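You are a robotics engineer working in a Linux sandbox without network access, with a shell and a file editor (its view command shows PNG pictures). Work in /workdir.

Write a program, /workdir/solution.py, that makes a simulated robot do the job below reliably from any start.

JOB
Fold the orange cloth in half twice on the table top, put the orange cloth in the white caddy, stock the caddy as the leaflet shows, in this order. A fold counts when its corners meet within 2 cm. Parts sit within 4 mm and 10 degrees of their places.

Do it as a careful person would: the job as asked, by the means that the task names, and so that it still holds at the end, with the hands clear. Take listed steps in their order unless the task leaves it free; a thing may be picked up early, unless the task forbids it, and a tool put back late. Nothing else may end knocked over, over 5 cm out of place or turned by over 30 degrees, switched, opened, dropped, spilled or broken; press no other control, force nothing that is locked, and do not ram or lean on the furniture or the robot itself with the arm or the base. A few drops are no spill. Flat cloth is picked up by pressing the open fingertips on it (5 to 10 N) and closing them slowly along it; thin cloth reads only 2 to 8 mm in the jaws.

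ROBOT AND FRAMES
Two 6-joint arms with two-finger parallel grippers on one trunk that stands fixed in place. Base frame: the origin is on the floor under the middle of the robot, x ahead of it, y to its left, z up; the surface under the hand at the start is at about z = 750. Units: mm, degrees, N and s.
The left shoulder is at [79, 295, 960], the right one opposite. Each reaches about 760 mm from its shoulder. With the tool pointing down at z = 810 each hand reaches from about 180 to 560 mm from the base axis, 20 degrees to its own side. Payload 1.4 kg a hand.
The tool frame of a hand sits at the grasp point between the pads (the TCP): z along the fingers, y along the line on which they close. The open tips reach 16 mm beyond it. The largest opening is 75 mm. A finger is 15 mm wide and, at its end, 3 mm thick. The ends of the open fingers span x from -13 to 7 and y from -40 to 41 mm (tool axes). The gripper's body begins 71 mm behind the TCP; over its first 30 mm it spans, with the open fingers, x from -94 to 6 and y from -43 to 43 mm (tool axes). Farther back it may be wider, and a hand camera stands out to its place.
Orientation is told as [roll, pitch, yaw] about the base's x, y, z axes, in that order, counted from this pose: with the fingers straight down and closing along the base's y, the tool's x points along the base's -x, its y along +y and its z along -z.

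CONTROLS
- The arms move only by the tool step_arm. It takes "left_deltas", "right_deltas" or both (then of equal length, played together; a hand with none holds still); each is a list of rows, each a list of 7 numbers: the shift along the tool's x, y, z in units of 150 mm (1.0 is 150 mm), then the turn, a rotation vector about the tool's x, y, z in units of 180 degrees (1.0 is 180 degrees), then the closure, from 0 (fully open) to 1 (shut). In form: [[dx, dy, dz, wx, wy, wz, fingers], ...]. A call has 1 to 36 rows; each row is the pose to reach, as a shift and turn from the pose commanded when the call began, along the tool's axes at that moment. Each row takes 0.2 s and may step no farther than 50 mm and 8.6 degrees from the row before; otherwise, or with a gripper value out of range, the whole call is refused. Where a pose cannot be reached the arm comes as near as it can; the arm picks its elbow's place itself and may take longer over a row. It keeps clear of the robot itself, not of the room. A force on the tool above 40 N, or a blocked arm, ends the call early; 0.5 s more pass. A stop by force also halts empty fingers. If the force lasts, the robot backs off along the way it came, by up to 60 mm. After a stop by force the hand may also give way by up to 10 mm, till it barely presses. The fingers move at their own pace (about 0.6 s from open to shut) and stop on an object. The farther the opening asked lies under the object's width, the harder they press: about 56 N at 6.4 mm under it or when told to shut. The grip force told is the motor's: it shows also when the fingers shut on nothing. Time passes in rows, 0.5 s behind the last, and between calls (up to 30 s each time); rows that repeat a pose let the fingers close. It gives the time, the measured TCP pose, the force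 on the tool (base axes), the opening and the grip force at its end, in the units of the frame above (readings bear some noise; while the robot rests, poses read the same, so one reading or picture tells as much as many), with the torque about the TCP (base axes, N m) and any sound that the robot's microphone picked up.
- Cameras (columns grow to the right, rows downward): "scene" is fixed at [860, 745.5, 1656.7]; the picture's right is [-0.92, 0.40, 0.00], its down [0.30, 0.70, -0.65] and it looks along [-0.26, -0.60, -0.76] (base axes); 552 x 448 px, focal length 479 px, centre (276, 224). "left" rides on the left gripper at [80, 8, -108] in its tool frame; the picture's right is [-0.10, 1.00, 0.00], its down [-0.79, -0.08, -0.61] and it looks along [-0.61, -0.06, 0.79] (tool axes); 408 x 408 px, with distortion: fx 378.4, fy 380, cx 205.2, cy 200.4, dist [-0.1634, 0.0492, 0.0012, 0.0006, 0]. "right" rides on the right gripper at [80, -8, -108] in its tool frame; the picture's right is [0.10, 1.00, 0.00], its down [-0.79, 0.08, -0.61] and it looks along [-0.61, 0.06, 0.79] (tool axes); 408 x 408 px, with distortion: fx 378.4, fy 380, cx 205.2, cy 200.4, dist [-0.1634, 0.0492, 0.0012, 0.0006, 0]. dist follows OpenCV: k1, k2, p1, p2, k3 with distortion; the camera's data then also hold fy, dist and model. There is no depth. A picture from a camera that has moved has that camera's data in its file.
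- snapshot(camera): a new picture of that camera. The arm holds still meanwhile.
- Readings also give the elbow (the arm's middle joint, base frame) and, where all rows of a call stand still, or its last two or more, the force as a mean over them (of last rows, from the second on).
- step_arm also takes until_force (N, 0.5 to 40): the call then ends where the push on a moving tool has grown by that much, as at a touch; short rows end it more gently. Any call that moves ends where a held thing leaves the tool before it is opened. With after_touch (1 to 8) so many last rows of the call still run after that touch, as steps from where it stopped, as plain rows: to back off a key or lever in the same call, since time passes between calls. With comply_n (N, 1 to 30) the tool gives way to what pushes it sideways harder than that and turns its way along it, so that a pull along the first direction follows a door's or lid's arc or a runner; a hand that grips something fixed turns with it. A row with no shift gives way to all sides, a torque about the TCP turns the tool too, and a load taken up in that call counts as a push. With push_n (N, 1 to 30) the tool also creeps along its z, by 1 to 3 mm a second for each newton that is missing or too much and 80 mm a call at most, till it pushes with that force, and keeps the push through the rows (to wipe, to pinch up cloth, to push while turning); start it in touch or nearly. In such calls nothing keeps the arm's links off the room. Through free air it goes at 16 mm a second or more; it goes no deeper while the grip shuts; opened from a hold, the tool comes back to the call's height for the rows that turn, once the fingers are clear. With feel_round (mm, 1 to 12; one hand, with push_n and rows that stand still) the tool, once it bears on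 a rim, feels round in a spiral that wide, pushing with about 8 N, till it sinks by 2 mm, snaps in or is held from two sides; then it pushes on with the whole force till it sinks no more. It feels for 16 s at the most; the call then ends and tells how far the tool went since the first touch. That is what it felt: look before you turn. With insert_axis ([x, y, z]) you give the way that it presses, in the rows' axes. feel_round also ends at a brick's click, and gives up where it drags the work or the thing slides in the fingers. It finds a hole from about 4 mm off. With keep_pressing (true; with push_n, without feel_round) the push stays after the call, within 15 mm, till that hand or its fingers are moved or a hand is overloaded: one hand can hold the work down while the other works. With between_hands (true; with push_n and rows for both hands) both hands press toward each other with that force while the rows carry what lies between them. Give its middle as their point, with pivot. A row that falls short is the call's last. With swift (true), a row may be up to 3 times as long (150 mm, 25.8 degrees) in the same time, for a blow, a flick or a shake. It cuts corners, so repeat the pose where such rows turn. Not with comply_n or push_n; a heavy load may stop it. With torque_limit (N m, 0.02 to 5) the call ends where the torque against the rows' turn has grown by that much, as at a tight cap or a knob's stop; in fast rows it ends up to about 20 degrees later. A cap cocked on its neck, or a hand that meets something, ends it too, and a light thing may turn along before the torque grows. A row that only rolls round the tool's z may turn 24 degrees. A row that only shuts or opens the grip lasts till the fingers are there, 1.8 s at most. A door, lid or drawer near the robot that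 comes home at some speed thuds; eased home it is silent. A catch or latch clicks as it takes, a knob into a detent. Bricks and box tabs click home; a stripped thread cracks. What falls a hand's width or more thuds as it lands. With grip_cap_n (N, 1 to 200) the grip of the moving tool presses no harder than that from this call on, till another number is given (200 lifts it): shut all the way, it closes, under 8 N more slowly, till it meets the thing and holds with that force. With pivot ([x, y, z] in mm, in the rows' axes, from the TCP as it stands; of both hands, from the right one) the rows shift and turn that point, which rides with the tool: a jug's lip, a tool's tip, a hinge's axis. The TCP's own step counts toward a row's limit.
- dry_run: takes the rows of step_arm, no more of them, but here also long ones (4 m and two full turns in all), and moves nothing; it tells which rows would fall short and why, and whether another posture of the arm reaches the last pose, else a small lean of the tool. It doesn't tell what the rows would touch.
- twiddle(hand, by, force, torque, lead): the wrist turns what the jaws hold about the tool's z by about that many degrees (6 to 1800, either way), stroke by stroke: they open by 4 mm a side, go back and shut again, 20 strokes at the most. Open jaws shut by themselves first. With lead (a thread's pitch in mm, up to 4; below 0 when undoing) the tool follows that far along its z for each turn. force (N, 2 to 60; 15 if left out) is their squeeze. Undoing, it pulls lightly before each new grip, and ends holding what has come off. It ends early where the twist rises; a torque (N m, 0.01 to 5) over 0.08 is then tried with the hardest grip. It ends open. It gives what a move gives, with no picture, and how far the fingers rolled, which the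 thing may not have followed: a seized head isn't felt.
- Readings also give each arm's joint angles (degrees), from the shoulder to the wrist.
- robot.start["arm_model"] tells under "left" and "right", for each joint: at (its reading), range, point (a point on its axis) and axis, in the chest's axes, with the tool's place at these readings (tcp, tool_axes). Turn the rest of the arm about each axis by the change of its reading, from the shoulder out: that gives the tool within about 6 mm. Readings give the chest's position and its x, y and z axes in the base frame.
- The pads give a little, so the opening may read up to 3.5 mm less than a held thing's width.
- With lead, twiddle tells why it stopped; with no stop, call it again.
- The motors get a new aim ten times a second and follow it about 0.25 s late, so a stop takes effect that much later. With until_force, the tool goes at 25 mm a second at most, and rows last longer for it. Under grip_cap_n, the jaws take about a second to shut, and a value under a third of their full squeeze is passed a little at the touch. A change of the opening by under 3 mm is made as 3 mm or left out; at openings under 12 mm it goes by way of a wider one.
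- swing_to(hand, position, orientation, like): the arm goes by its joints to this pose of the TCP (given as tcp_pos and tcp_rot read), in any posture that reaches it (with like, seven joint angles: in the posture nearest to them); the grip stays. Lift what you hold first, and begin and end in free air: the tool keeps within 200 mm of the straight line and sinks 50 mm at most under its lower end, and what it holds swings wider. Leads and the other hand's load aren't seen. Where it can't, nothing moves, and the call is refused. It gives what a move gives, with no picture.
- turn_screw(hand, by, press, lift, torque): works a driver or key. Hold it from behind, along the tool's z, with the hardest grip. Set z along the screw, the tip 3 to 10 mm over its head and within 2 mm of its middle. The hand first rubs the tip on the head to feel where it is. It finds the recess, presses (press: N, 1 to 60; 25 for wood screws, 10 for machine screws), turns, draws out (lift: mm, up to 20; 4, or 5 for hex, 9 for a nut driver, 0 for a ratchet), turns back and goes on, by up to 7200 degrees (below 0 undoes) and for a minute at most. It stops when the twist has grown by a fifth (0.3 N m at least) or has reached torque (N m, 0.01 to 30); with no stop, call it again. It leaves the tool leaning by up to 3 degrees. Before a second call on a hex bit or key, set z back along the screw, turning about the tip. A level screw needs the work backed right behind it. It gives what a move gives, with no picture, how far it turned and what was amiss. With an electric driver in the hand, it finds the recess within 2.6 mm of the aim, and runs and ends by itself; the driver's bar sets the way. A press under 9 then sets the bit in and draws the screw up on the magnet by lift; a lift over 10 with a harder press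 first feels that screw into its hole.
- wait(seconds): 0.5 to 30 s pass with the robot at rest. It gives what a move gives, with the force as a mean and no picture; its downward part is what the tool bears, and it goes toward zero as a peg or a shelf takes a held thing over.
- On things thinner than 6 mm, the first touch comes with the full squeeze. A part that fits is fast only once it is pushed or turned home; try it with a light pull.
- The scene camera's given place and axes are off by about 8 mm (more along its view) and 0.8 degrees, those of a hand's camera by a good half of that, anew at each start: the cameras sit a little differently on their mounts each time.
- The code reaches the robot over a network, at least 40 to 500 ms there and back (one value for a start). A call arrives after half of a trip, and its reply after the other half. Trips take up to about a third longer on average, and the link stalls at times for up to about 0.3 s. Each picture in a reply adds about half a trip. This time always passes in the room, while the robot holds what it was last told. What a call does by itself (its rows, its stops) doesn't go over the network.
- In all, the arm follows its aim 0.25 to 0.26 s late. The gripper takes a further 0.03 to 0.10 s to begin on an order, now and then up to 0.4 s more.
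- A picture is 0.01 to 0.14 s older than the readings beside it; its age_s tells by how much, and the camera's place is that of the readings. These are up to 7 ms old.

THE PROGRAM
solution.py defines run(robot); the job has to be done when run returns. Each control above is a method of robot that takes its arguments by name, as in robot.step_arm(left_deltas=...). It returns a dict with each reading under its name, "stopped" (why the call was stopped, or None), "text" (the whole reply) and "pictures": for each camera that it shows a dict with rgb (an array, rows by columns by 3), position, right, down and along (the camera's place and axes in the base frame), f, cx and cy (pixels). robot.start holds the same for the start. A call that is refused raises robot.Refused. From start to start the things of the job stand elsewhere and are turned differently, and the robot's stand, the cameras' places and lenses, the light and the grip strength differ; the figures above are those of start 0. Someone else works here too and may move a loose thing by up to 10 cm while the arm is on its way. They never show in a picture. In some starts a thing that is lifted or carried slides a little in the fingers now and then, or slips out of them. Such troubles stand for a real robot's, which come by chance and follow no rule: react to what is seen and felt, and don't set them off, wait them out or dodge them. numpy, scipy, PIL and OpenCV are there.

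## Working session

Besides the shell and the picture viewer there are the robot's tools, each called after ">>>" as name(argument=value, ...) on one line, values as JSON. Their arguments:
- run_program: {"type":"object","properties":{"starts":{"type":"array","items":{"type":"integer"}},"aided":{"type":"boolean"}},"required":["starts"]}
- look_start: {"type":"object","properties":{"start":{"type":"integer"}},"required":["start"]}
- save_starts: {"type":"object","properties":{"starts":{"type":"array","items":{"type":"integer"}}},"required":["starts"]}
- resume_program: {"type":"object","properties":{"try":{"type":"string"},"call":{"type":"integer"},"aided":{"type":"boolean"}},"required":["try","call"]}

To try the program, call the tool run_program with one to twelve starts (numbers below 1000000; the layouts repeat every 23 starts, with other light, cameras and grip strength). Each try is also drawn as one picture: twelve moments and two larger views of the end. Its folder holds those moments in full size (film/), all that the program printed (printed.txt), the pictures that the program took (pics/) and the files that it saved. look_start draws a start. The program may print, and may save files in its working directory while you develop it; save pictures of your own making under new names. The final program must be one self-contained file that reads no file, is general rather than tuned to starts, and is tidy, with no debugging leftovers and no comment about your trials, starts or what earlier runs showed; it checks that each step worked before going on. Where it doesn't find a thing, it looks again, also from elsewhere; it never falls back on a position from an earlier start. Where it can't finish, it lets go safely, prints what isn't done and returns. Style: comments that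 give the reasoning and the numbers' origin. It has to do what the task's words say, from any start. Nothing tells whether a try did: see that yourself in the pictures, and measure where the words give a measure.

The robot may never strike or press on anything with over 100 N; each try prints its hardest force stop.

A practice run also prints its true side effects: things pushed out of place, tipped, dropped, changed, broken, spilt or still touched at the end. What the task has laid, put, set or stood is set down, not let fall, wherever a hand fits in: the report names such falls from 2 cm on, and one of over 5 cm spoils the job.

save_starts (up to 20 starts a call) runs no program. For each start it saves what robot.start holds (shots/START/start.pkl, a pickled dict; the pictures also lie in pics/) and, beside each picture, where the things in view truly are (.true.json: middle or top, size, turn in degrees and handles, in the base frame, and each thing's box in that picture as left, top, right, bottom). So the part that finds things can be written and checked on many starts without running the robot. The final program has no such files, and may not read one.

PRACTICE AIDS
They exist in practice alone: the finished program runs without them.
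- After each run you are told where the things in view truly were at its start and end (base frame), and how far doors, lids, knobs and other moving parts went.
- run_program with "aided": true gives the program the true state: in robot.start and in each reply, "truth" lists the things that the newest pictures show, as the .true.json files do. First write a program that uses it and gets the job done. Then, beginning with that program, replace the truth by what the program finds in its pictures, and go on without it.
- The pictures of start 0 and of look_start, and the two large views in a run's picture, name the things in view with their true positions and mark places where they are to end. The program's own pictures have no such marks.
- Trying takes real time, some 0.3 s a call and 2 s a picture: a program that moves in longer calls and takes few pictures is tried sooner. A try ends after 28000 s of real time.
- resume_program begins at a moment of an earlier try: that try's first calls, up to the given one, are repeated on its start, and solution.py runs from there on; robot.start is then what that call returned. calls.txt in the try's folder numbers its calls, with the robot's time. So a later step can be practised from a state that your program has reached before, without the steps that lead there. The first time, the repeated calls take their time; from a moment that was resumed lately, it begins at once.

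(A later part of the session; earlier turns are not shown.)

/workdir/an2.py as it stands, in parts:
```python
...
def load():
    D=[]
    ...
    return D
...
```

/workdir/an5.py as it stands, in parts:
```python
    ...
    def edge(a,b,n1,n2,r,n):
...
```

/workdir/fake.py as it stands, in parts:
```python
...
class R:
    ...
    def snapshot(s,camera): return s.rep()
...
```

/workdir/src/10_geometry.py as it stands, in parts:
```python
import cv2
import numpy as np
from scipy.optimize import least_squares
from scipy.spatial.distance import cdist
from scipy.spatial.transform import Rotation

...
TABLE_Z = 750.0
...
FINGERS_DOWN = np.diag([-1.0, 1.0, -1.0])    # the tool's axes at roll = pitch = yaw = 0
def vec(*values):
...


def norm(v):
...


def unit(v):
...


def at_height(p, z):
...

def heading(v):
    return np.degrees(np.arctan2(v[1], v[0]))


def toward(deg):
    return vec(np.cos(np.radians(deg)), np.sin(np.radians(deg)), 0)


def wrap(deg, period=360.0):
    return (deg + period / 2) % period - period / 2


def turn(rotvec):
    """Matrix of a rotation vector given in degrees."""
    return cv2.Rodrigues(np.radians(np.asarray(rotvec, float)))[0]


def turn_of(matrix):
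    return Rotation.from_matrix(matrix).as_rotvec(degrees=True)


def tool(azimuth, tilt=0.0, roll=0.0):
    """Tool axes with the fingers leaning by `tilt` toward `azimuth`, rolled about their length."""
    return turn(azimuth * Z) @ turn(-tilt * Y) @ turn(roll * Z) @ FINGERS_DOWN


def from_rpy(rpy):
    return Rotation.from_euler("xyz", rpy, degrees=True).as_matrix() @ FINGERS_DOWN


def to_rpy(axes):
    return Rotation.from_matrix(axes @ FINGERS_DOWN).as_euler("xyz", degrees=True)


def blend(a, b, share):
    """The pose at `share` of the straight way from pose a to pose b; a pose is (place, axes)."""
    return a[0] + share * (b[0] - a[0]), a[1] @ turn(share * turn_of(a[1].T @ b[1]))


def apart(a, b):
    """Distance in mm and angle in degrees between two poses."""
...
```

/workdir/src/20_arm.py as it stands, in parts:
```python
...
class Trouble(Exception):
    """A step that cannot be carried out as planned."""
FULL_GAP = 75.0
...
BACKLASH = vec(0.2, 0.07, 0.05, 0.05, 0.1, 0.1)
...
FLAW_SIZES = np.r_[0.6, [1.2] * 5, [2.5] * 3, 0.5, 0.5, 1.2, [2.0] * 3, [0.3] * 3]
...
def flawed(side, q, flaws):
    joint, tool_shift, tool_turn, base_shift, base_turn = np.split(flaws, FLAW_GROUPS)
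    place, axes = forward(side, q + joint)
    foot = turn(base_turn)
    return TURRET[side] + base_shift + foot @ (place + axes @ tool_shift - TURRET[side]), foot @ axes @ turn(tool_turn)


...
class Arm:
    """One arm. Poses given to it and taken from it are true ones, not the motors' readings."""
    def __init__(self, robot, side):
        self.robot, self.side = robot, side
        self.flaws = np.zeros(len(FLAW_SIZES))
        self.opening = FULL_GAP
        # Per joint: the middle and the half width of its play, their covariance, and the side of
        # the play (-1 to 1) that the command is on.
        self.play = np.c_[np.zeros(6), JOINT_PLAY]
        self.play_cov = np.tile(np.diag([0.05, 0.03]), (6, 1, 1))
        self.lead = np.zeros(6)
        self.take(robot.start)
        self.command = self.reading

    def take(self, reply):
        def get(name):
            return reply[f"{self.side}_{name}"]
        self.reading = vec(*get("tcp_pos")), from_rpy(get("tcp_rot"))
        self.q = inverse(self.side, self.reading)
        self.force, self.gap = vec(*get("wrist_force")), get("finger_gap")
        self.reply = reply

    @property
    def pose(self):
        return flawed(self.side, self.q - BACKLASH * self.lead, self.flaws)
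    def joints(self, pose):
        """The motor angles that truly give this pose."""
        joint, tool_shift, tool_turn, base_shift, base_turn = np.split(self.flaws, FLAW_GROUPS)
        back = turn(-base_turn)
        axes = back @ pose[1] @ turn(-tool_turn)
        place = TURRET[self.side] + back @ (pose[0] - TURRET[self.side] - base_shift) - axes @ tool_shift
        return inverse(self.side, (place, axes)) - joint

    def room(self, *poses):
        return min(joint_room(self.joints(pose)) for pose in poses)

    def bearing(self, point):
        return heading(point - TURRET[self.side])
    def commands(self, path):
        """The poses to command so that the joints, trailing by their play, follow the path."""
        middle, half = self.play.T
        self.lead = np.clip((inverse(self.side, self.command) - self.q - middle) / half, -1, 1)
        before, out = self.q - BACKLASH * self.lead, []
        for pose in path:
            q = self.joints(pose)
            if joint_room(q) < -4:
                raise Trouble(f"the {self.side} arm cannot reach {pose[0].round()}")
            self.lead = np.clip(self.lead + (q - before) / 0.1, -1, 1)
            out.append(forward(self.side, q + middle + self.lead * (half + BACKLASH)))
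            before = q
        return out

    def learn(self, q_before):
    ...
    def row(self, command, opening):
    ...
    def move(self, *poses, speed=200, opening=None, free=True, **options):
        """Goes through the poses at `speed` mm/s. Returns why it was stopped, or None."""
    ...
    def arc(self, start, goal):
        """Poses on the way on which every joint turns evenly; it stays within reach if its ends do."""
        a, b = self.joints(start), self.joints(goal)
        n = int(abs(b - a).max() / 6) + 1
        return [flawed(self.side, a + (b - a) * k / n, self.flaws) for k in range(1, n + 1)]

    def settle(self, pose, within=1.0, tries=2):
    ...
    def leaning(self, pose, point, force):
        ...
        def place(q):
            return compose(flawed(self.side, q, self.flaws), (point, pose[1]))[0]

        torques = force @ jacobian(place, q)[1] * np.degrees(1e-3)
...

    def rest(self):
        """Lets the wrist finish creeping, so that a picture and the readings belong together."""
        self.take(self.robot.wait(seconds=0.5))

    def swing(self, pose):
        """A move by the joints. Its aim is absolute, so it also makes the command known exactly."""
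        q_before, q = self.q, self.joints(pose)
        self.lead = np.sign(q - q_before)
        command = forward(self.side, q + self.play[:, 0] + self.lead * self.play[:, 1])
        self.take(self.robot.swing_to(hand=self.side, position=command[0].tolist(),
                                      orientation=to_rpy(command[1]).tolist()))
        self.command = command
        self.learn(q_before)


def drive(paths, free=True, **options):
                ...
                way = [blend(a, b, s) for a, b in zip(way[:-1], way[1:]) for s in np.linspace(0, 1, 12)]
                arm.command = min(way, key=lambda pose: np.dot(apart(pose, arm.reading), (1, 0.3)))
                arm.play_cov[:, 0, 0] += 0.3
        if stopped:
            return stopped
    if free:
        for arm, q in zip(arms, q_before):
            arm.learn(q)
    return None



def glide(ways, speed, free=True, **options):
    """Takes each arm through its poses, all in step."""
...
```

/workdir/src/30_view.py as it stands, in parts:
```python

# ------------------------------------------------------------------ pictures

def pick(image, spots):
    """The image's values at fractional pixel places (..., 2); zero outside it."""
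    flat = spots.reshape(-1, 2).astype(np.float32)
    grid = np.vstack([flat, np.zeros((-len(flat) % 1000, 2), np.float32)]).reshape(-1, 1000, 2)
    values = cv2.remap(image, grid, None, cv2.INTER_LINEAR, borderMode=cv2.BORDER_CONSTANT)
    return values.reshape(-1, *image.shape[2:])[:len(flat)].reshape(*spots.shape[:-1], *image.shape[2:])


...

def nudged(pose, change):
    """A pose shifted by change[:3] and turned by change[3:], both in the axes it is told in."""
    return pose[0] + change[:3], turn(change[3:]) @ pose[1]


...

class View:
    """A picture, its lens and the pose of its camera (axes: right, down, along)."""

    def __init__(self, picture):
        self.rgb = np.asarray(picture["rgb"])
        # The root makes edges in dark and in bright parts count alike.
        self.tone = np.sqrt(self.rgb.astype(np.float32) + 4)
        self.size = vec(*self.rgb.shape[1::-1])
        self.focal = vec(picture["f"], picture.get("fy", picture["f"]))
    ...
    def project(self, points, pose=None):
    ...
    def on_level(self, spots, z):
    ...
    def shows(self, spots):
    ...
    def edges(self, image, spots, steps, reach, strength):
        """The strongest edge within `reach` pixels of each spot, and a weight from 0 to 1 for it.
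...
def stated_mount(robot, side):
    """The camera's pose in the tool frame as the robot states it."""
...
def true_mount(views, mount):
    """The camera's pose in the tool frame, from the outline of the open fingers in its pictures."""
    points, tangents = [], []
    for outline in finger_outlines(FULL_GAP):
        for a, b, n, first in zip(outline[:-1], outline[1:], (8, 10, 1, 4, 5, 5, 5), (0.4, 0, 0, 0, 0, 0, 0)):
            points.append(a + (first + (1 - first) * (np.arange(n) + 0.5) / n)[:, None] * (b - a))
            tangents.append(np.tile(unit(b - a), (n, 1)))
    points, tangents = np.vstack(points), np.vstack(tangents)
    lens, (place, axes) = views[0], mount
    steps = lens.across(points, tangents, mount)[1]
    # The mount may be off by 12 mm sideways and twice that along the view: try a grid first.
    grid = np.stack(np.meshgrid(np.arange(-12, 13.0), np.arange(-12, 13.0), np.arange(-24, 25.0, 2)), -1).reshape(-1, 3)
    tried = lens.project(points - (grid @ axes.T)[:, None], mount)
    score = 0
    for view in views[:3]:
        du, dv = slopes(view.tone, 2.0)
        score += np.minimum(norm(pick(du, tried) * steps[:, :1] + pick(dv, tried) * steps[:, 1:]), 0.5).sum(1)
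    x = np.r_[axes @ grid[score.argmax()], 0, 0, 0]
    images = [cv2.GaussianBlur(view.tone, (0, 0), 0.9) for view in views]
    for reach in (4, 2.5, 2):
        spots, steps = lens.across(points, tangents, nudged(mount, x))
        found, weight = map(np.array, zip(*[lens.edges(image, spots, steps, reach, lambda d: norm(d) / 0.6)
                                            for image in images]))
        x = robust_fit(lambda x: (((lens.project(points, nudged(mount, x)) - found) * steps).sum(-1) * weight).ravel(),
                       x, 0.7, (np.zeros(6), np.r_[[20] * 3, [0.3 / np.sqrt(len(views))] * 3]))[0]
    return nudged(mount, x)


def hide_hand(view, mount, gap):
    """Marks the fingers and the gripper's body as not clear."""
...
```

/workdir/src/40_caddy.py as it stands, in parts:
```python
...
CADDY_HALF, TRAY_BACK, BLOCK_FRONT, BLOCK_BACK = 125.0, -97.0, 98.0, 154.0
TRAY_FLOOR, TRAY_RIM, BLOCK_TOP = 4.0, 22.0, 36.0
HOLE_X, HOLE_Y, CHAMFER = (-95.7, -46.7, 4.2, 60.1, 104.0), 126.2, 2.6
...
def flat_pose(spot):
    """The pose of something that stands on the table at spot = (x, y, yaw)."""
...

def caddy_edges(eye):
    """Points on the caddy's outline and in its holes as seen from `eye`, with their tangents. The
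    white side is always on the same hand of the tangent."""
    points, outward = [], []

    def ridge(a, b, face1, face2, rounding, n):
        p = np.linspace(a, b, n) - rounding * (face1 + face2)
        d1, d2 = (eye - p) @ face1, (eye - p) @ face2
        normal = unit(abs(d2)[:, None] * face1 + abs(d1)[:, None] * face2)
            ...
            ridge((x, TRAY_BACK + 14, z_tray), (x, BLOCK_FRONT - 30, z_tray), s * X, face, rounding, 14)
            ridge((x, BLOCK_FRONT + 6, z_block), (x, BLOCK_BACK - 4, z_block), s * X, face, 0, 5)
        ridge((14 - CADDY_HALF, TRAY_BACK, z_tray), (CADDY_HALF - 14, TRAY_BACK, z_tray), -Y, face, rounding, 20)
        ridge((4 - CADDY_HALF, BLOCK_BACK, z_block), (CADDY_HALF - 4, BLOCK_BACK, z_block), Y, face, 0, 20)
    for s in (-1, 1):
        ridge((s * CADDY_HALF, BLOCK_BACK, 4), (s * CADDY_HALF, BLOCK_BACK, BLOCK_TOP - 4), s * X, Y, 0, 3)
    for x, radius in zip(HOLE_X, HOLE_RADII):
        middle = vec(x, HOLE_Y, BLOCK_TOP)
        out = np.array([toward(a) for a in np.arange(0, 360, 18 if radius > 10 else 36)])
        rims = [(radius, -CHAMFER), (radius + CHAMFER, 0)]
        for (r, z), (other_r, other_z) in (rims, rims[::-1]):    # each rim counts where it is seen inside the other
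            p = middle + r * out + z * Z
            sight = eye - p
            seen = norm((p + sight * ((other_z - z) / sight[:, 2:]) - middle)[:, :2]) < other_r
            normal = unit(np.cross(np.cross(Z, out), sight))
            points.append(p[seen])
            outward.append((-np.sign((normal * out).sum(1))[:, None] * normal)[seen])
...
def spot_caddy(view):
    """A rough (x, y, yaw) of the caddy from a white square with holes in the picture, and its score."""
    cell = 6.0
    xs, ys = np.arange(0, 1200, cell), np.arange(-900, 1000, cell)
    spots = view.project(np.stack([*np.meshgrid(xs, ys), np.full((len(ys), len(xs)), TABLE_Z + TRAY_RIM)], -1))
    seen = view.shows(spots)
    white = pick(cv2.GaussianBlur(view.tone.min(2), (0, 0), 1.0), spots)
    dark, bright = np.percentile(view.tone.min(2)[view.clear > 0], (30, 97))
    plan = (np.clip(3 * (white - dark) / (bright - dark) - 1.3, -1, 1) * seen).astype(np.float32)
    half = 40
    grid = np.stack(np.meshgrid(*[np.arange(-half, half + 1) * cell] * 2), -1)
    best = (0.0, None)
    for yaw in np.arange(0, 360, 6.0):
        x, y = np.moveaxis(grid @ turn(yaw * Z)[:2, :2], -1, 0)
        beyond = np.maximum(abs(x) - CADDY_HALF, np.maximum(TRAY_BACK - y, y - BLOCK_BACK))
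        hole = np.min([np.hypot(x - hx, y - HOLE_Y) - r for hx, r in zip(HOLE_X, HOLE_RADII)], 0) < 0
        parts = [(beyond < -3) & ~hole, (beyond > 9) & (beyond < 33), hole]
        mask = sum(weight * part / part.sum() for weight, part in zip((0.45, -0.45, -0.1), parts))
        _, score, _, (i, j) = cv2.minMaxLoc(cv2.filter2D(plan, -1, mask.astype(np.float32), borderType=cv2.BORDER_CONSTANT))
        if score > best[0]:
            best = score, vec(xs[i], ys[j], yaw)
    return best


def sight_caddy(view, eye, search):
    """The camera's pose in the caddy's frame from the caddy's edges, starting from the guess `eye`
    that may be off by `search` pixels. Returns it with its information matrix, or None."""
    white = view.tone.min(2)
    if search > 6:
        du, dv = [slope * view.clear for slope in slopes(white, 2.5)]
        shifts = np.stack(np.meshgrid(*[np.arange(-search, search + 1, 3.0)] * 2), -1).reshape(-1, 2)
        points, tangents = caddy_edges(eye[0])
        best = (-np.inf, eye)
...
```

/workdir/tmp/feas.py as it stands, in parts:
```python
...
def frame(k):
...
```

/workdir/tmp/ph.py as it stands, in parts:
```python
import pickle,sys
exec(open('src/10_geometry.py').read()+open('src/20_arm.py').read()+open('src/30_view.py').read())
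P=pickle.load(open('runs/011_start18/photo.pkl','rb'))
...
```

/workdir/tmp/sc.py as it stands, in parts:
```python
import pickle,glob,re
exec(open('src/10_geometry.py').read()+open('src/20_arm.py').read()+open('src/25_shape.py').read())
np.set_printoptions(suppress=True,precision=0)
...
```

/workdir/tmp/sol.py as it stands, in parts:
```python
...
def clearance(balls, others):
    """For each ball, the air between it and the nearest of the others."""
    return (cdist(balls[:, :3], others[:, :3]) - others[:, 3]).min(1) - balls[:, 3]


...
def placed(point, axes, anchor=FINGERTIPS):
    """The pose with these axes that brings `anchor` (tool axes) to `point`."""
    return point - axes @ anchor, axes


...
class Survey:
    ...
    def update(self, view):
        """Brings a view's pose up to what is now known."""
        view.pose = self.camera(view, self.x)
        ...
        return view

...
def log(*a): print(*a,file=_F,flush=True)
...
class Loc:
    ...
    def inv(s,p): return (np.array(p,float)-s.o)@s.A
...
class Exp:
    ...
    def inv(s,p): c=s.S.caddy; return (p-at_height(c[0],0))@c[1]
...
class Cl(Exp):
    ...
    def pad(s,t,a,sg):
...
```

View /workdir/tmp/a.png

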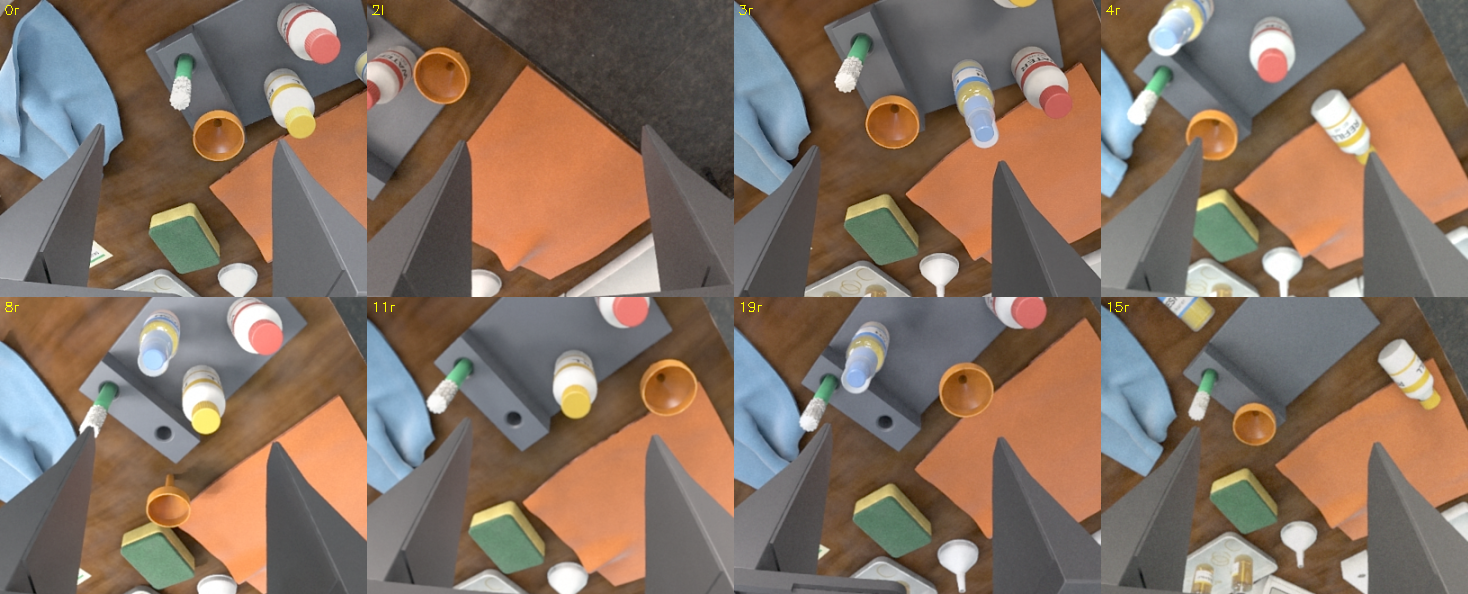

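```bash
cd /workdir
mkdir -p old; cp -r src old/src_ctx4; python3 - <<'EOF'
import pickle
s=pickle.load(open('shots/0/start.pkl','rb')); print({k:v for k,v in s['pictures']['left'].items() if k!='rgb'})
s=open('src/10_geometry.py').read()
a=s.index('def heading'); 
s=s[:a]+'''def heading(v):
    return np.degrees(np.arctan2(v[..., 1], v[..., 0]))


def toward(deg):
    return about(Z, deg)[..., 0]


def wrap(deg, period=360.0):
    return (deg + period / 2) % period - period / 2


def grid(*ranges):
    """All combinations of the values, one per row."""
    return np.stack(np.meshgrid(*ranges, indexing="ij"), -1).reshape(-1, len(ranges)).astype(float)


def turn(rotvec):
    """Matrices of rotation vectors given in degrees."""
    rotvec = np.radians(np.asarray(rotvec, float))
    if rotvec.ndim == 1:
        return cv2.Rodrigues(rotvec)[0]
    return Rotation.from_rotvec(rotvec.reshape(-1, 3)).as_matrix().reshape(*rotvec.shape, 3)


def about(axis, deg):
    return turn(np.multiply.outer(deg, axis))


def turn_of(matrix):
    return Rotation.from_matrix(matrix).as_rotvec(degrees=True)


def tool(azimuth, tilt=0.0, roll=0.0):
    """Tool axes with the fingers leaning by `tilt` toward `azimuth`, rolled about their length."""
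    return about(Z, azimuth) @ about(-Y, tilt) @ about(Z, roll) @ FINGERS_DOWN


def from_rpy(rpy):
    return Rotation.from_euler("xyz", rpy, degrees=True).as_matrix() @ FINGERS_DOWN


def to_rpy(axes):
    return Rotation.from_matrix(axes @ FINGERS_DOWN).as_euler("xyz", degrees=True)


# A pose is (place, axes). Most functions here also take many poses at once, as a pair of arrays.

def compose(a, b):
    return a[0] + (a[1] @ b[0][..., None])[..., 0], a[1] @ b[1]


def relative(a, b):
    """Pose b as seen from pose a."""
    return (b[0] - a[0]) @ a[1], a[1].T @ b[1]


def carried(pose, points):
    """Where points are that ride with a pose."""
    return pose[0] + points @ pose[1].T


def shifted(pose, shift):
    return pose[0] + shift, pose[1]


def nudged(pose, change):
    """A pose shifted by change[:3] and turned by change[3:], both in the axes it is told in."""
    return pose[0] + change[:3], turn(change[3:]) @ pose[1]


def stacked(poses):
    return tuple(map(np.array, zip(*poses)))


def chosen(poses, index):
    return poses[0][index], poses[1][index]


def blend(a, b, share):
    """The pose at `share` of the straight way from pose a to pose b."""
    return a[0] + share * (b[0] - a[0]), a[1] @ turn(share * turn_of(a[1].T @ b[1]))


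def apart(a, b):
    """Distance in mm and angle in degrees between two poses."""
    return norm(a[0] - b[0]), np.degrees(np.arccos(np.clip(((a[1] * b[1]).sum() - 1) / 2, -1, 1)))


def jacobian(function, x, step=1e-3):
    here = function(x)
    return here, np.stack([(function(x + step * e) - here) / step for e in np.eye(len(x))], -1)


# The arm in closed form, with the lengths and ranges of robot.start["arm_model"]: a turret, three
# pitch joints in one upright plane, then a swing and a roll of the wrist.
TURRET = {"left": vec(60, 300, 960), "right": vec(60, -300, 960)}
SHOULDER_OUT, UPPER_ARM, FOREARM, WRIST_LINK, FOREARM_BEND = 20.0, 264.0, 252.2, 74.0, 13.76
WRIST_IN_TOOL = vec(-44, 0, -166.3)
# The elbow's lower bound keeps 10 degrees from the stretched arm, where it cannot be steered.
JOINT_LOW = vec(-140, -88, FOREARM_BEND + 10, -88, 2, -118)
JOINT_HIGH = vec(140, 118, 175, 88, 178, 118)


def links(q):
    """Unit vectors along the upper arm, the forearm and the wrist's link."""
    pitch = np.radians(np.cumsum(q[..., 1:4], -1) - vec(0, FOREARM_BEND, 0))[..., None]
    return np.sin(pitch) * toward(q[..., 0])[..., None, :] + np.cos(pitch) * Z


def forward(side, q):
    wrist = TURRET[side] + SHOULDER_OUT * toward(q[..., 0]) + vec(UPPER_ARM, FOREARM, WRIST_LINK) @ links(q)
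    axes = about(Z, q[..., 0]) @ about(Y, q[..., 1:4].sum(-1)) @ about(X, q[..., 4] - 90) @ about(Z, q[..., 5])
    return wrist - axes @ WRIST_IN_TOOL, axes


def inverse(side, pose):
    """Joint angles for a pose, elbow up. Beyond reach, the elbow's angle runs on below its bound."""
    wrist = pose[0] + pose[1] @ WRIST_IN_TOOL - TURRET[side]
    azimuth = heading(wrist)
    m = about(Z, -azimuth) @ pose[1]
    pitch = np.arctan2(m[..., 0, 2], m[..., 2, 2]) % (2 * np.pi)
    out = norm(wrist[..., :2]) - SHOULDER_OUT - WRIST_LINK * np.sin(pitch)
    up = wrist[..., 2] - WRIST_LINK * np.cos(pitch)
    c = (out ** 2 + up ** 2 - UPPER_ARM ** 2 - FOREARM ** 2) / (2 * UPPER_ARM * FOREARM)
    bend = np.where(c < 1, np.arccos(np.clip(c, -1, 1)), 1 - c)
    shoulder = np.arctan2(out, up) - np.arctan2(FOREARM * np.sin(bend), UPPER_ARM + FOREARM * np.cos(bend))
    shoulder, elbow = np.degrees(shoulder), np.degrees(bend) + FOREARM_BEND
    swing = 90 - np.degrees(np.arcsin(np.clip(m[..., 1, 2], -1, 1)))
    roll = np.degrees(np.arctan2(m[..., 1, 0], m[..., 1, 1]))
    return np.stack([azimuth, shoulder, elbow, np.degrees(pitch) - shoulder - elbow, swing, roll], -1)


def joint_room(q):
    """Degrees left to each joint's nearer limit."""
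    return np.minimum(q - JOINT_LOW, JOINT_HIGH - q)

'''
s=s.replace("from scipy.spatial.distance import cdist\n","")
open('src/10_geometry.py','w').write(s)

s=open('src/20_arm.py').read()
s=s.replace("return TURRET[side] + base_shift + foot @ (place + axes @ tool_shift - TURRET[side]), foot @ axes @ turn(tool_turn)",
"return TURRET[side] + base_shift + (place + axes @ tool_shift - TURRET[side]) @ foot.T, foot @ axes @ turn(tool_turn)")
s=s.replace("back @ (pose[0] - TURRET[self.side] - base_shift) - axes","(pose[0] - TURRET[self.side] - base_shift) @ back.T - axes")
s=s.replace('''    def room(self, *poses):
        return min(joint_room(self.joints(pose)) for pose in poses)

''','')
s=s.replace('''        before, out = self.q - BACKLASH * self.lead, []
        for pose in path:
            q = self.joints(pose)
            if joint_room(q) < -4:
                raise Trouble(f"the {self.side} arm cannot reach {pose[0].round()}")
            self.lead = np.clip(self.lead + (q - before) / 0.1, -1, 1)
            out.append(forward(self.side, q + middle + self.lead * (half + BACKLASH)))
            before = q
        return out
''','''        before, aims = self.q - BACKLASH * self.lead, []
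        for pose, q in zip(path, self.joints(stacked(path))):
            if joint_room(q).min() < -4:
                raise Trouble(f"the {self.side} arm cannot reach {pose[0].round()}")
            self.lead = np.clip(self.lead + (q - before) / 0.1, -1, 1)
            aims.append(q + middle + self.lead * (half + BACKLASH))
            before = q
        return list(zip(*forward(self.side, np.array(aims))))
''')
s=s.replace('''        n = int(abs(b - a).max() / 6) + 1
        return [flawed(self.side, a + (b - a) * k / n, self.flaws) for k in range(1, n + 1)]
''','''        return list(zip(*flawed(self.side, np.linspace(a, b, int(abs(b - a).max() / 5) + 2)[1:], self.flaws)))
''')
s=s.replace('''        self.reading = vec(*get("tcp_pos")), from_rpy(get("tcp_rot"))
        self.q = inverse(self.side, self.reading)
        self.force, self.gap = vec(*get("wrist_force")), get("finger_gap")
        self.reply = reply
''','''        self.reading = vec(*get("tcp_pos")), from_rpy(get("tcp_rot"))
        self.force, self.gap = vec(*get("wrist_force")), get("finger_gap")

    @property
    def q(self):
        return inverse(self.side, self.reading)
''')
s=s.replace('''            return compose(flawed(self.side, q, self.flaws), (point, pose[1]))[0]
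''','''            return carried(flawed(self.side, q, self.flaws), point)
''')
a=s.index('    def rest(self)'); b=s.index('    def swing(')
s=s[:a]+s[b:]
s=s.replace("        self.opening = FULL_GAP\n","        self.opening = FULL_GAP\n        self.load = np.zeros((0, 4))    # what the hand holds, as balls in tool axes\n")
s=s.replace("    return None\n\n\n\ndef glide","    return None\n\n\ndef glide")
open('src/20_arm.py','w').write(s)

s=open('src/30_view.py').read()
a=s.index('def nudged'); b=s.index('class View')
s=s[:a]+s[b:]
s=s.replace('''    grid = np.stack(np.meshgrid(np.arange(-12, 13.0), np.arange(-12, 13.0), np.arange(-24, 25.0, 2)), -1).reshape(-1, 3)
    tried = lens.project(points - (grid @ axes.T)[:, None], mount)''','''    shifts = grid(range(-12, 13), range(-12, 13), range(-24, 25, 2)) @ axes.T
    tried = lens.project(points - shifts[:, None], mount)''').replace("x = np.r_[axes @ grid[score.argmax()], 0, 0, 0]","x = np.r_[shifts[score.argmax()], 0, 0, 0]").replace("lens, (place, axes) = views[0], mount","lens, axes = views[0], mount[1]")
s=s.replace('''    grid = np.vstack([flat, np.zeros((-len(flat) % 1000, 2), np.float32)]).reshape(-1, 1000, 2)
    values = cv2.remap(image, grid, None''','''    sheet = np.vstack([flat, np.zeros((1000 - len(flat) % 1000, 2), np.float32)]).reshape(-1, 1000, 2)
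    values = cv2.remap(image, sheet, None''')
open('src/30_view.py','w').write(s)
s=open('src/40_caddy.py').read()
s=s.replace("grid = np.stack(np.meshgrid(*[np.arange(-half, half + 1) * cell] * 2), -1)","around = np.stack(np.meshgrid(*[np.arange(-half, half + 1) * cell] * 2), -1)").replace("np.moveaxis(grid @ turn","np.moveaxis(around @ turn")
s=s.replace("shifts = np.stack(np.meshgrid(*[np.arange(-search, search + 1, 3.0)] * 2), -1).reshape(-1, 2)","shifts = grid(*[range(-search, search + 1, 3)] * 2)")
s=s.replace("out = np.array([toward(a) for a in np.arange(0, 360, 18 if radius > 10 else 36)])","out = toward(np.arange(0, 360, 18 if radius > 10 else 36))")
open('src/40_caddy.py','w').write(s)
EOF
cat > src/25_shape.py <<'EOF'


# ------------------------------------------------------------------ keeping clear

# The hand as balls (x, y, z, radius) in tool axes, after pictures of it. For a finger, y counts
# outward from its pad.
FINGER_BALLS = np.array([(x, out, z, r) for z, out, r, xs in (
    (13, 1.5, 3, (-2, 4)), (0, 2, 4, (-13, -4, 4)), (-15, 3, 5, (-22, -9, 4)), (-32, 5, 7, (-32, -14, 4)),
    (-50, 9, 10, (-55, -35, -15, 3)), (-61, 12, 12, (-92, -72, -50, -25, 0))) for x in xs], float)
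BODY_BALLS = np.array([*[(x, y, -78, 16) for x in (-80, -44, -8) for y in (-30, 0, 30)],
                       *[(-44, 0, z, 31) for z in (-105, -135, -165, -185)], (-82, 0, -100, 25),
                       *[(x, 0, -108, 8) for x in (0, 20, 40, 60)], (80, 0, -108, 24)], float)
TIP_BALLS = 10    # so many of the first balls are the fingers' ends
FINGERTIPS = vec(2, 0, 16)
SIGHT = unit(vec(-0.42, 0, 0.91))    # tool axes: the middle of what the camera sees past the open fingers
# Where a hand waits: drawn back to its own side, out of the other's way and of the scene camera's view.
PARKED = {"left": (vec(230, 470, 1000), tool(20, 20)), "right": (vec(230, -470, 1000), tool(-20, 20))}


def body(arm, pose, gap):
    """The hand, its load and the forearm as balls in the base frame."""
    finger = FINGER_BALLS + vec(0, gap / 2, 0, 0)
    hand = np.vstack([np.stack([finger, finger * vec(1, -1, 1, 1)], 1).reshape(-1, 4), BODY_BALLS, arm.load])
    # Back from the wrist: one ball on its link and six along the forearm.
    back = np.array([(0, 0, 0.6 * WRIST_LINK), *[(0, s, WRIST_LINK) for s in range(0, 260, 50)]])
    forearm = (pose[0] + pose[1] @ WRIST_IN_TOOL)[..., None, :] - back @ links(inverse(arm.side, pose))
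    centres = np.concatenate([pose[0][..., None, :] + hand[:, :3] @ pose[1].swapaxes(-1, -2), forearm], -2)
    radii = np.broadcast_to(np.r_[hand[:, 3], [40] * len(back)], centres.shape[:-1])
    return np.concatenate([centres, radii[..., None]], -1)


def clearance(balls, others):
    """For each ball, the air between it and the nearest of the others."""
    a, b = balls[..., :3], others[..., :3]
    squares = (a * a).sum(-1)[..., None] + (b * b).sum(-1)[..., None, :] - 2 * a @ b.swapaxes(-1, -2)
    return (np.sqrt(np.maximum(squares, 0)) - others[..., None, :, 3]).min(-1) - balls[..., 3]


def box(pose, xs, ys, zs):
    """A box over these ranges in a pose's frame, as its middle's pose and its half sizes."""
    low, high = np.array([xs, ys, zs], float).T
    return (carried(pose, (low + high) / 2), pose[1]), (high - low) / 2


def off_box(balls, pose, half):
    beyond = abs((balls[..., :3] - pose[0]) @ pose[1]) - half
    return norm(np.maximum(beyond, 0)) + np.minimum(beyond.max(-1), 0) - balls[..., 3]


def placed(point, axes, anchor=FINGERTIPS):
    """The pose with these axes that brings `anchor` (tool axes) to `point`."""
    place = point - (axes @ anchor[..., None])[..., 0]
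    return place, np.broadcast_to(axes, (*place.shape, 3))


def fingertips(arm):
    return carried(arm.pose, FINGERTIPS)


class Room:
    """What the hands keep clear of, by name: boxes, and things made of balls. Its frame has its origin
    on the table's near edge, x along that edge to the right and y into the table."""

    def __init__(self, arms):
        self.arms, self.frame = arms, None
        base = np.zeros(3), np.eye(3)
        # The robot's beam and turrets reach as far as dry_run lets a hand come. Until the table has
        # been searched, the hands stay above bottle height.
        self.boxes = {"beam": [box(base, (-100, 170), (-440, 440), (755, 855))],
                      "unknown": [box(base, (0, 2000), (-2000, 2000), (0, TABLE_Z + 125))]}
        self.things = {"turrets": np.array([(*place[:2], z, 75) for place in TURRET.values() for z in (880, 940)])}

    def at(self, x, y, z=0.0):
        return carried(self.frame, np.stack(np.broadcast_arrays(x, y, z), -1))

    def local(self, points):
        return (points - self.frame[0]) @ self.frame[1]

    def other(self, arm):
        return next(other for other in self.arms.values() if other is not arm)

    def air(self, balls, but=()):
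        """For each ball of a hand, the air around it. The fingers' ends may touch the table."""
        gaps = [clearance(balls, np.vstack([thing for name, thing in self.things.items() if name not in but]))]
        for name, boxes in self.boxes.items():
            for one in boxes if name not in but else ():
                gaps.append(off_box(balls, *one))
                if name == "table":
                    gaps[-1] += 4    # its height is well known
                    gaps[-1][..., :TIP_BALLS] = 100
        return np.min(gaps, 0)

    def misfits(self, arm, pose, gap, but=(), margin=10):
        """By how much a pose comes too near to the joints' limits and to all that is not named in `but`."""
        balls, other = body(arm, pose, gap), self.other(arm)
        out = [6 - joint_room(arm.joints(pose)), (margin - self.air(balls, but)) / 3]
        if other.side not in but:
            out.append(crowding(balls, body(other, other.pose, other.gap)))
        return np.maximum(np.concatenate(out, -1), 0)

    def strain(self, *args, **options):
        return (self.misfits(*args, **options) ** 2).sum(-1)

    def contrive(self, wishes, gap, like=None, but=()):
        """Turns each hand as little as need be about its fingertips, so that it is within reach and
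        clear. A wish is (point, axes) by arm. Returns the poses by arm."""
        but = (*but, *(arm.side for arm in wishes))

        def poses(x):
            return {arm: placed(point, axes @ turn(x[..., 3 * i:3 * i + 3]))
                    for i, (arm, (point, axes)) in enumerate(wishes.items())}

        def misses(x):
            tried = poses(x)
            out = [x / 30, *[self.misfits(arm, pose, gap, but) for arm, pose in tried.items()]]
            if len(tried) == 2:
                out.append(crowding(*[body(arm, pose, gap) for arm, pose in tried.items()]))
            return np.concatenate(out, -1)

        def slope(step):
            tried = misses(start + step + 0.01 * np.eye(len(step) + 1, len(step), -1))
            return (tried[1:] - tried[0]).T / 0.01

        start = np.concatenate([turn_of(axes.T @ like[arm][1]) if like else np.zeros(3)
                                for arm, (_, axes) in wishes.items()])
        fit = least_squares(lambda step: misses(start + step), 0 * start, slope, x_scale=10, ftol=1e-3, max_nfev=25)
        return poses(start + fit.x)

    def route(self, arm, goal, but=()):
        """The clearest of the ways that rise, go over by the joints and come down, and its strain."""
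        start, gap = arm.pose, max(arm.gap, arm.opening)
        ends = self.strain(arm, stacked([start, goal]), gap, but, margin=18).max()    # no way avoids these
        best = (np.inf, None, None)
        for up, down in sorted(grid(*[(0, 45, 95, 150, 210)] * 2), key=sum):
            way = [*[shifted(start, h * Z) for h in np.arange(up, 0, -25)[::-1]],
                   *arm.arc(shifted(start, up * Z), shifted(goal, down * Z)),
                   *[shifted(goal, h * Z) for h in np.arange(0, down, 25)[::-1]]]
            over = len(np.arange(up, 0, -25)), len(way) - len(np.arange(0, down, 25))
            strains = self.strain(arm, stacked(way), gap, but, margin=18)
            # Going straight up or down beside a thing is safe at any distance, crossing is not.
            strain = max(strains.max() - ends, 0) + strains[over[0]:over[1] - 1].sum()
            best = min(best, (strain + (up + down) / 150, strain, way), key=lambda option: option[0])
            if best[0] < (up + down) / 150 + 0.3:
                break
        return best[2], best[1]

    def travel(self, arm, goal, but=(), opening=None, speed=230):
        """Takes a hand through free air to a pose; an empty other hand that is in the way is parked."""
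        other = self.other(arm)
        way, _ = self.route(arm, goal, (*but, other.side))
        if crowding(body(arm, stacked(way), arm.gap), body(other, other.pose, other.gap)).any():
            if other.opening > 0:
                self.park(other)
            way, _ = self.route(arm, goal, but)
        stopped = arm.move(*way, speed=speed, opening=opening)
        if stopped:
            raise Trouble(f"the {arm.side} hand was stopped on its way: {stopped}")

    def park(self, arm):
        if apart(arm.pose, PARKED[arm.side])[0] > 40:
            arm.move(*self.route(arm, PARKED[arm.side])[0], speed=230, opening=FULL_GAP)


def crowding(balls, others):
    """By how much two arms are too near. The robot's own check refuses moves from about 35 mm on."""
    return np.maximum(50 - clearance(balls, others), 0) / 4
EOF
cat > src/50_survey.py <<'EOF'


# ------------------------------------------------------------------ knowing where the hands are

def warmth(view):
    """High on wood and on the cloth, about zero on the floor and on all that is grey."""
    return view.tone[..., 0] - view.tone[..., 2]


def redness(view):
    return cv2.GaussianBlur(view.tone[..., 0] - view.tone[..., 1], (0, 0), 0.8)


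def orange(view):
    """1 where the picture has the cloth's colour. On wood, red exceeds green by a third as much."""
    return (redness(view) > 1.2 + 0.11 * view.tone[..., 0]).astype(np.float32)


def sight_edge(view, frame, search, slant):
    """Two spots in the picture on the table's near edge, which may lie `search` mm and `slant` degrees
    off the x axis of `frame`; or None. Beyond the edge nothing is as brown as the wood."""
    view = copy.copy(view)
    view.clear = view.clear * (1 - cv2.dilate(orange(view), np.ones((9, 9))))
    along = np.arange(-400, 900, 5.0)
    along = along[view.shows(view.project(carried(frame, np.outer(along, X)))) | (search > 30)]
    if len(along) < 8:
        return None
    middle = (view.on_level(view.centre, TABLE_Z)[0] - frame[0]) @ frame[1][:, 0]
    lines = grid(np.arange(-search, search + 1, 1.5), np.arange(-slant, slant + 0.1, 1.0))
    inward = lines[:, :1] + np.tan(np.radians(lines[:, 1:])) * (along - middle)
    points = carried(frame, along[:, None] * X + inward[..., None] * Y)
    brown = cv2.GaussianBlur(np.clip(warmth(view), 0.3, 1.8), (0, 0), 1.0)
    inside, outside = [view.project(points + side * 2.5 * frame[1][:, 1]) for side in (1, -1)]
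    contrast = (pick(brown, inside) - pick(brown, outside)) * view.shows(inside) * view.shows(outside)
    points = points[contrast.sum(1).argmax()]
    spots, steps = view.across(points, np.broadcast_to(frame[1][:, 0], points.shape))
    found, weight = view.edges(brown, spots, -steps * -1, 4, lambda d: d / 0.25)
    good = weight > 0.5
    if good.sum() < 8:
        return None
    flat = view.on_level(found[good], TABLE_Z)[:, :2]
    line = cv2.fitLine(flat.astype(np.float32), cv2.DIST_HUBER, 0.5, 0.01, 0.001)[:, 0]
    off, on = (flat - line[2:]) @ vec(-line[1], line[0]), (flat - line[2:]) @ line[:2]
    on = on[abs(off) < 1.2]
    if len(on) < max(8, 0.5 * view.shows(spots).sum()):
        return None
    return view.project(np.array([at_height(line[2:] + s * line[:2], TABLE_Z) for s in np.percentile(on, (15, 85))]))


class Survey:
    """A Kalman filter over the flaws of both arms, the table's near edge and the caddy, each of the two
    as (x, y, yaw). The caddy stands level and its shape is known, so a picture of it tells where that
    camera truly is; a picture of the edge tells it across the edge."""

    EDGE, CADDY = slice(-6, -3), slice(-3, None)

    def __init__(self, robot):
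        self.robot = robot
        self.arms = {side: Arm(robot, side) for side in TURRET}
        self.room = Room(self.arms)
        self.stated = {side: stated_mount(robot, side) for side in TURRET}
        self.mounts = dict(self.stated)
        n = len(FLAW_SIZES)
        self.slices = {"left": slice(0, n), "right": slice(n, 2 * n)}
        self.x = np.zeros(2 * n + 6)
        self.cov = np.diag(np.r_[FLAW_SIZES, FLAW_SIZES, np.ones(6)] ** 2)

    @property
    def caddy(self):
        return flat_pose(self.x[self.CADDY])

    def guess(self, which, spot, cov):
        """Forgets where the caddy or the edge was."""
        self.x[which] = spot
        self.cov[which], self.cov[:, which] = 0, 0
        self.cov[which, which] = cov
        self.publish()

    def publish(self):
        for side, arm in self.arms.items():
            arm.flaws = self.x[self.slices[side]].copy()
        if self.room.frame is not None:
            self.room.frame = flat_pose(self.x[self.EDGE])
            self.room.boxes["table"] = [box(self.room.frame, (-900, 900), (0, 900), (-100, 0))]
            self.room.boxes["caddy"] = caddy_boxes(self.caddy)

    def camera(self, view, x):
        return compose(flawed(view.side, view.q, x[self.slices[view.side]]), self.mounts[view.side])

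    def update(self, view):
        """Brings a view's pose up to what is now known."""
        view.pose = self.camera(view, self.x)
        hide_hand(view, self.mounts[view.side], view.gap)
        return view

    def picture(self, arm):
        view = View(self.robot.snapshot(camera=arm.side)["pictures"][arm.side])
        # The wrist creeps on after a move. The picture's stated pose tells where it is now.
        place, axes = compose(view.pose, relative(self.stated[arm.side], (np.zeros(3), np.eye(3))))
        arm.reading = place, Rotation.from_matrix(axes).as_matrix()
        view.side, view.q, view.gap = arm.side, arm.q - BACKLASH * arm.lead, arm.gap
        return self.update(view)

    def fuse(self, view, misses, noise, limit):
        """Kalman step, unless the surprise (chi squared) is over `limit`. Returns whether it was made."""
        x = self.x
        for _ in range(2):
            miss, slope = jacobian(misses, x)
            surprise = miss + slope @ (self.x - x)
            spread = np.linalg.inv(slope @ self.cov @ slope.T + noise)
            gain = self.cov @ slope.T @ spread
            x = self.x - gain @ surprise
        if surprise @ spread @ surprise > limit:
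            return False
        self.x, self.cov = x, self.cov - gain @ slope @ self.cov
        self.publish()
        self.update(view)
        return True

    def see_caddy(self, view, search):
        def expected(x):
            return relative(flat_pose(x[self.CADDY]), self.camera(view, x))

        def misses(x):
            place, axes = expected(x)
            return np.r_[place - eye[0], turn_of(axes @ eye[1].T)]

        sighting = sight_caddy(self.update(view), expected(self.x), search)
        if sighting is None:
            return False
        eye, information = sighting
        # What the model of the flaws leaves unexplained: about 0.7 mm and 0.1 degrees.
        return self.fuse(view, misses, np.linalg.inv(information) + np.diag(np.repeat([0.7, 0.1], 3) ** 2), 80)

    def see_edge(self, view, search=15, slant=3):
        def misses(x):
            """How far the two spots' rays meet the table off the edge."""
            place, axes = relative(flat_pose(x[self.EDGE]), self.camera(view, x))
            turned = rays @ axes.T
            return place[1] - place[2] * turned[:, 1] / turned[:, 2]

        spots = sight_edge(self.update(view), self.room.frame, search, slant)
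        if spots is None:
            return False
        rays = view.rays(spots) @ view.pose[1]
        return self.fuse(view, misses, np.eye(2) * 0.5 ** 2 + 0.8 ** 2, 40)

    def vantage(self, arm, points, distance, earlier=(), but=()):
        """A pose from which the camera has the points in sight from about that far and steeply, and
        from another side than in the `earlier` views. None if there is none."""
        target, mount = points.mean(0), self.mounts[arm.side]
        turns = grid(range(-45, 46, 15), range(-35, 66, 10), range(-100, 101, 20), (1, 1.2, 1.5, 1.9, 2.4))
        axes = tool(arm.bearing(target) + turns[:, 0], turns[:, 1], turns[:, 2])
        poses = placed(target, axes, mount[0] + SIGHT * distance * turns[:, 3:])
        q, sight = arm.joints(poses), axes @ SIGHT
        lens = View(self.robot.start["pictures"][arm.side])
        hide_hand(lens, mount, FULL_GAP)
        lens.clear = cv2.erode(lens.clear, np.ones((25, 25)), borderValue=0)
        hidden = ~lens.shows(lens.project((points - poses[0][:, None]) @ axes, mount))
        cost = 6 * hidden.mean(1) + 2 * np.log(turns[:, 3]) + 3 * (1 + sight[:, 2]) + abs(q - arm.q).max(1) / 120
        cost += 1000 * (joint_room(q).min(1) < 6)
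        for view in earlier:
            cost += 2 * np.exp(-(norm(sight - unit(target - view.pose[0])) / 0.35) ** 2)
            cost += np.exp(-((q[:, 5] - view.q[5]) / 40) ** 2) * (view.side == arm.side)
        for name, balls in self.room.things.items():
            if name not in but:    # things that stand in the line of sight
                offsets = balls[:, :3] - target
                before = -sight @ offsets.T
                cost += 2 * ((before > 0) & (norm(offsets) ** 2 - before ** 2 < (balls[:, 3] + 15) ** 2)).any(1)
        best = np.argsort(cost)[:400]
        strain = self.room.strain(arm, chosen(poses, best), FULL_GAP, (self.room.other(arm).side,), margin=25)
        index = (cost[best] + strain).argmin()
        return chosen(poses, best[index]) if strain[index] < 10 and cost[best[index]] < 1000 else None

    def look(self, arm, points, distance, **options):
        pose = self.vantage(arm, points, distance, **options)
        if pose is None:
            raise Trouble(f"the {arm.side} hand finds no place to look from")
        self.room.travel(arm, pose, opening=FULL_GAP)
        return self.picture(arm)

    def caddy_corners(self):
        return carried(self.caddy, grid((-110, 110), (-80, 140), [TRAY_RIM]))

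    def search_views(self):
        """The scene camera's pictures, then each hand's from high up, all across the table."""
        yield View(self.robot.start["pictures"]["scene"])
        yield View(self.robot.snapshot(camera="scene")["pictures"]["scene"])
        for side, bearings in (("left", (-10, 35, -50)), ("right", (10, -35))):
            for bearing in bearings:
                spot = at_height(TURRET[side] + 590 * toward(bearing), TABLE_Z)
                yield self.look(self.arms[side], spot[None], 520)

    def calibrate(self, arm):
        """Looks at the caddy from three sides. Returns whether it was recognised in two of them."""
        views = []
        for _ in range(3):
            views.append(self.look(arm, self.caddy_corners(), 320, earlier=views))
        self.mounts[arm.side] = true_mount(views, self.stated[arm.side])
        known = self.x.copy(), self.cov.copy()
        seen = [self.see_caddy(view, 48) for view in views]
        if sum(seen) >= 2:
            return views
        self.x, self.cov = known
        self.publish()
        return None

    def begin(self):
        """Finds the caddy and the table's edge, and with them the errors of both arms."""
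        for side, arm in self.arms.items():
            arm.swing(PARKED[side])
        for view in self.search_views():
            score, spot = spot_caddy(view)
            if score > 0.55:
                self.guess(self.CADDY, spot, np.diag(vec(40, 40, 10) ** 2))
                near, far = sorted(self.arms.values(), key=lambda arm: norm(TURRET[arm.side][:2] - spot[:2]))
                if self.calibrate(near):
                    break
        else:
            raise Trouble("the caddy was not found")
        # The tray faces the robot, so the edge runs before it, roughly along its front.
        axes = self.caddy[1]
        self.room.frame = self.caddy
        self.guess(self.EDGE, np.r_[carried(self.caddy, (TRAY_BACK - 70) * Y)[:2], self.x[-1]],
                   axes @ np.diag(vec(0.01, 80, 15) ** 2) @ axes.T)
        views = []
        for x in (260, 150, -150):
            views.append(self.look(near, self.room.at(vec(x - 120, x + 120, x), vec(0, 0, 170)), 380))
            if self.see_edge(views[-1], 100, 20):
                break
        else:
            raise Trouble("the table's edge was not found")
        self.room.park(near)
        if not (self.calibrate(far) or self.calibrate(far)):
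            raise Trouble(f"the {far.side} camera does not recognise the caddy")
        return views
EOF
python3 - <<'EOF'
s=open('/workdir/src/10_geometry.py').read()
s=s.replace("import cv2\n","import copy\n\nimport cv2\n",1); open('/workdir/src/10_geometry.py','w').write(s)
s=open('/workdir/src/40_caddy.py').read()
s=s.replace('''def caddy_edges(eye):''','''def caddy_boxes(pose):
    """The block with the holes, the tray's three other walls and its floor."""
    across, along = (-CADDY_HALF, CADDY_HALF), (TRAY_BACK, BLOCK_FRONT)
    return [box(pose, across, (BLOCK_FRONT - WALL, BLOCK_BACK), (0, BLOCK_TOP)),
            box(pose, across, (TRAY_BACK, TRAY_BACK + WALL), (0, TRAY_RIM)),
            *[box(pose, (x, x + WALL), along, (0, TRAY_RIM)) for x in (-CADDY_HALF, CADDY_HALF - WALL)]]


def caddy_edges(eye):''').replace("TRAY_FLOOR, TRAY_RIM, BLOCK_TOP = 4.0, 22.0, 36.0","TRAY_FLOOR, TRAY_RIM, BLOCK_TOP, WALL = 4.0, 22.0, 36.0, 4.5").replace("the tray's three other walls and its floor","and the tray's three other walls").replace("holes, and the","holes and the")
open('/workdir/src/40_caddy.py','w').write(s)
EOF
cat fake.py
```

```text
{'position': array([ 249.3,  226.2, 1080. ]), 'right': array([0.1042, 0.9946, 0.0064]), 'down': array([ 0.7813, -0.0858,  0.6182]), 'along': array([ 0.6153, -0.0594, -0.7861]), 'f': 378.4, 'cx': 205.2, 'cy': 200.4, 'fy': 380.0, 'dist': array([-0.1634,  0.0492,  0.0012,  0.0006,  0.    ]), 'model': 'radial', 'age_s': 0.021}
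# kinematic stand-in for the robot, to catch plain bugs before a run
import pickle,sys,json,os,numpy as np
os.makedirs('/workdir/tmp/fk',exist_ok=True); os.chdir('/workdir/tmp/fk')
G={}; exec(open('/workdir/tmp/sol.py').read(),G)
class R:
    class Refused(Exception): pass
    def __init__(s,n):
        s.start=pickle.load(open(f'/workdir/shots/{n}/start.pkl','rb')); s.start['truth']=json.load(open(f'/workdir/shots/{n}/pics/000_scene.true.json'))['things']
        s.c={h:(np.array(s.start[h+'_tcp_pos']),G['from_rpy'](s.start[h+'_tcp_rot'])) for h in('left','right')}; s.t=0
    def rep(s):
        r=dict(s.start); r['stopped']=None; r['text']=''; r['time_s']=round(s.t,1)
        for h,(p,A) in s.c.items(): r[h+'_tcp_pos']=p.tolist(); r[h+'_tcp_rot']=G['to_rpy'](A).tolist()
        return r
    def step_arm(s,**k):
        for h in s.c:
            if h+'_deltas' in k:
                d=np.array(k[h+'_deltas']); assert len(d)<=36; p,A=s.c[h]; s.c[h]=(p+A@d[-1,:3]*150,A@G['turn'](d[-1,3:6]*180))
        s.t+=len(d)*.2+.7; return s.rep()
    def swing_to(s,hand,position,orientation): s.c[hand]=(np.array(position),G['from_rpy'](orientation)); s.t+=2.5; return s.rep()
    def snapshot(s,camera): return s.rep()
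    def wait(s,seconds): return s.rep()
G["Survey"].add=lambda s,v,k:setattr(s,"surprise",0)
for n in sys.argv[1:]: r=R(int(n)); G['run'](r); print('time',r.t)
```

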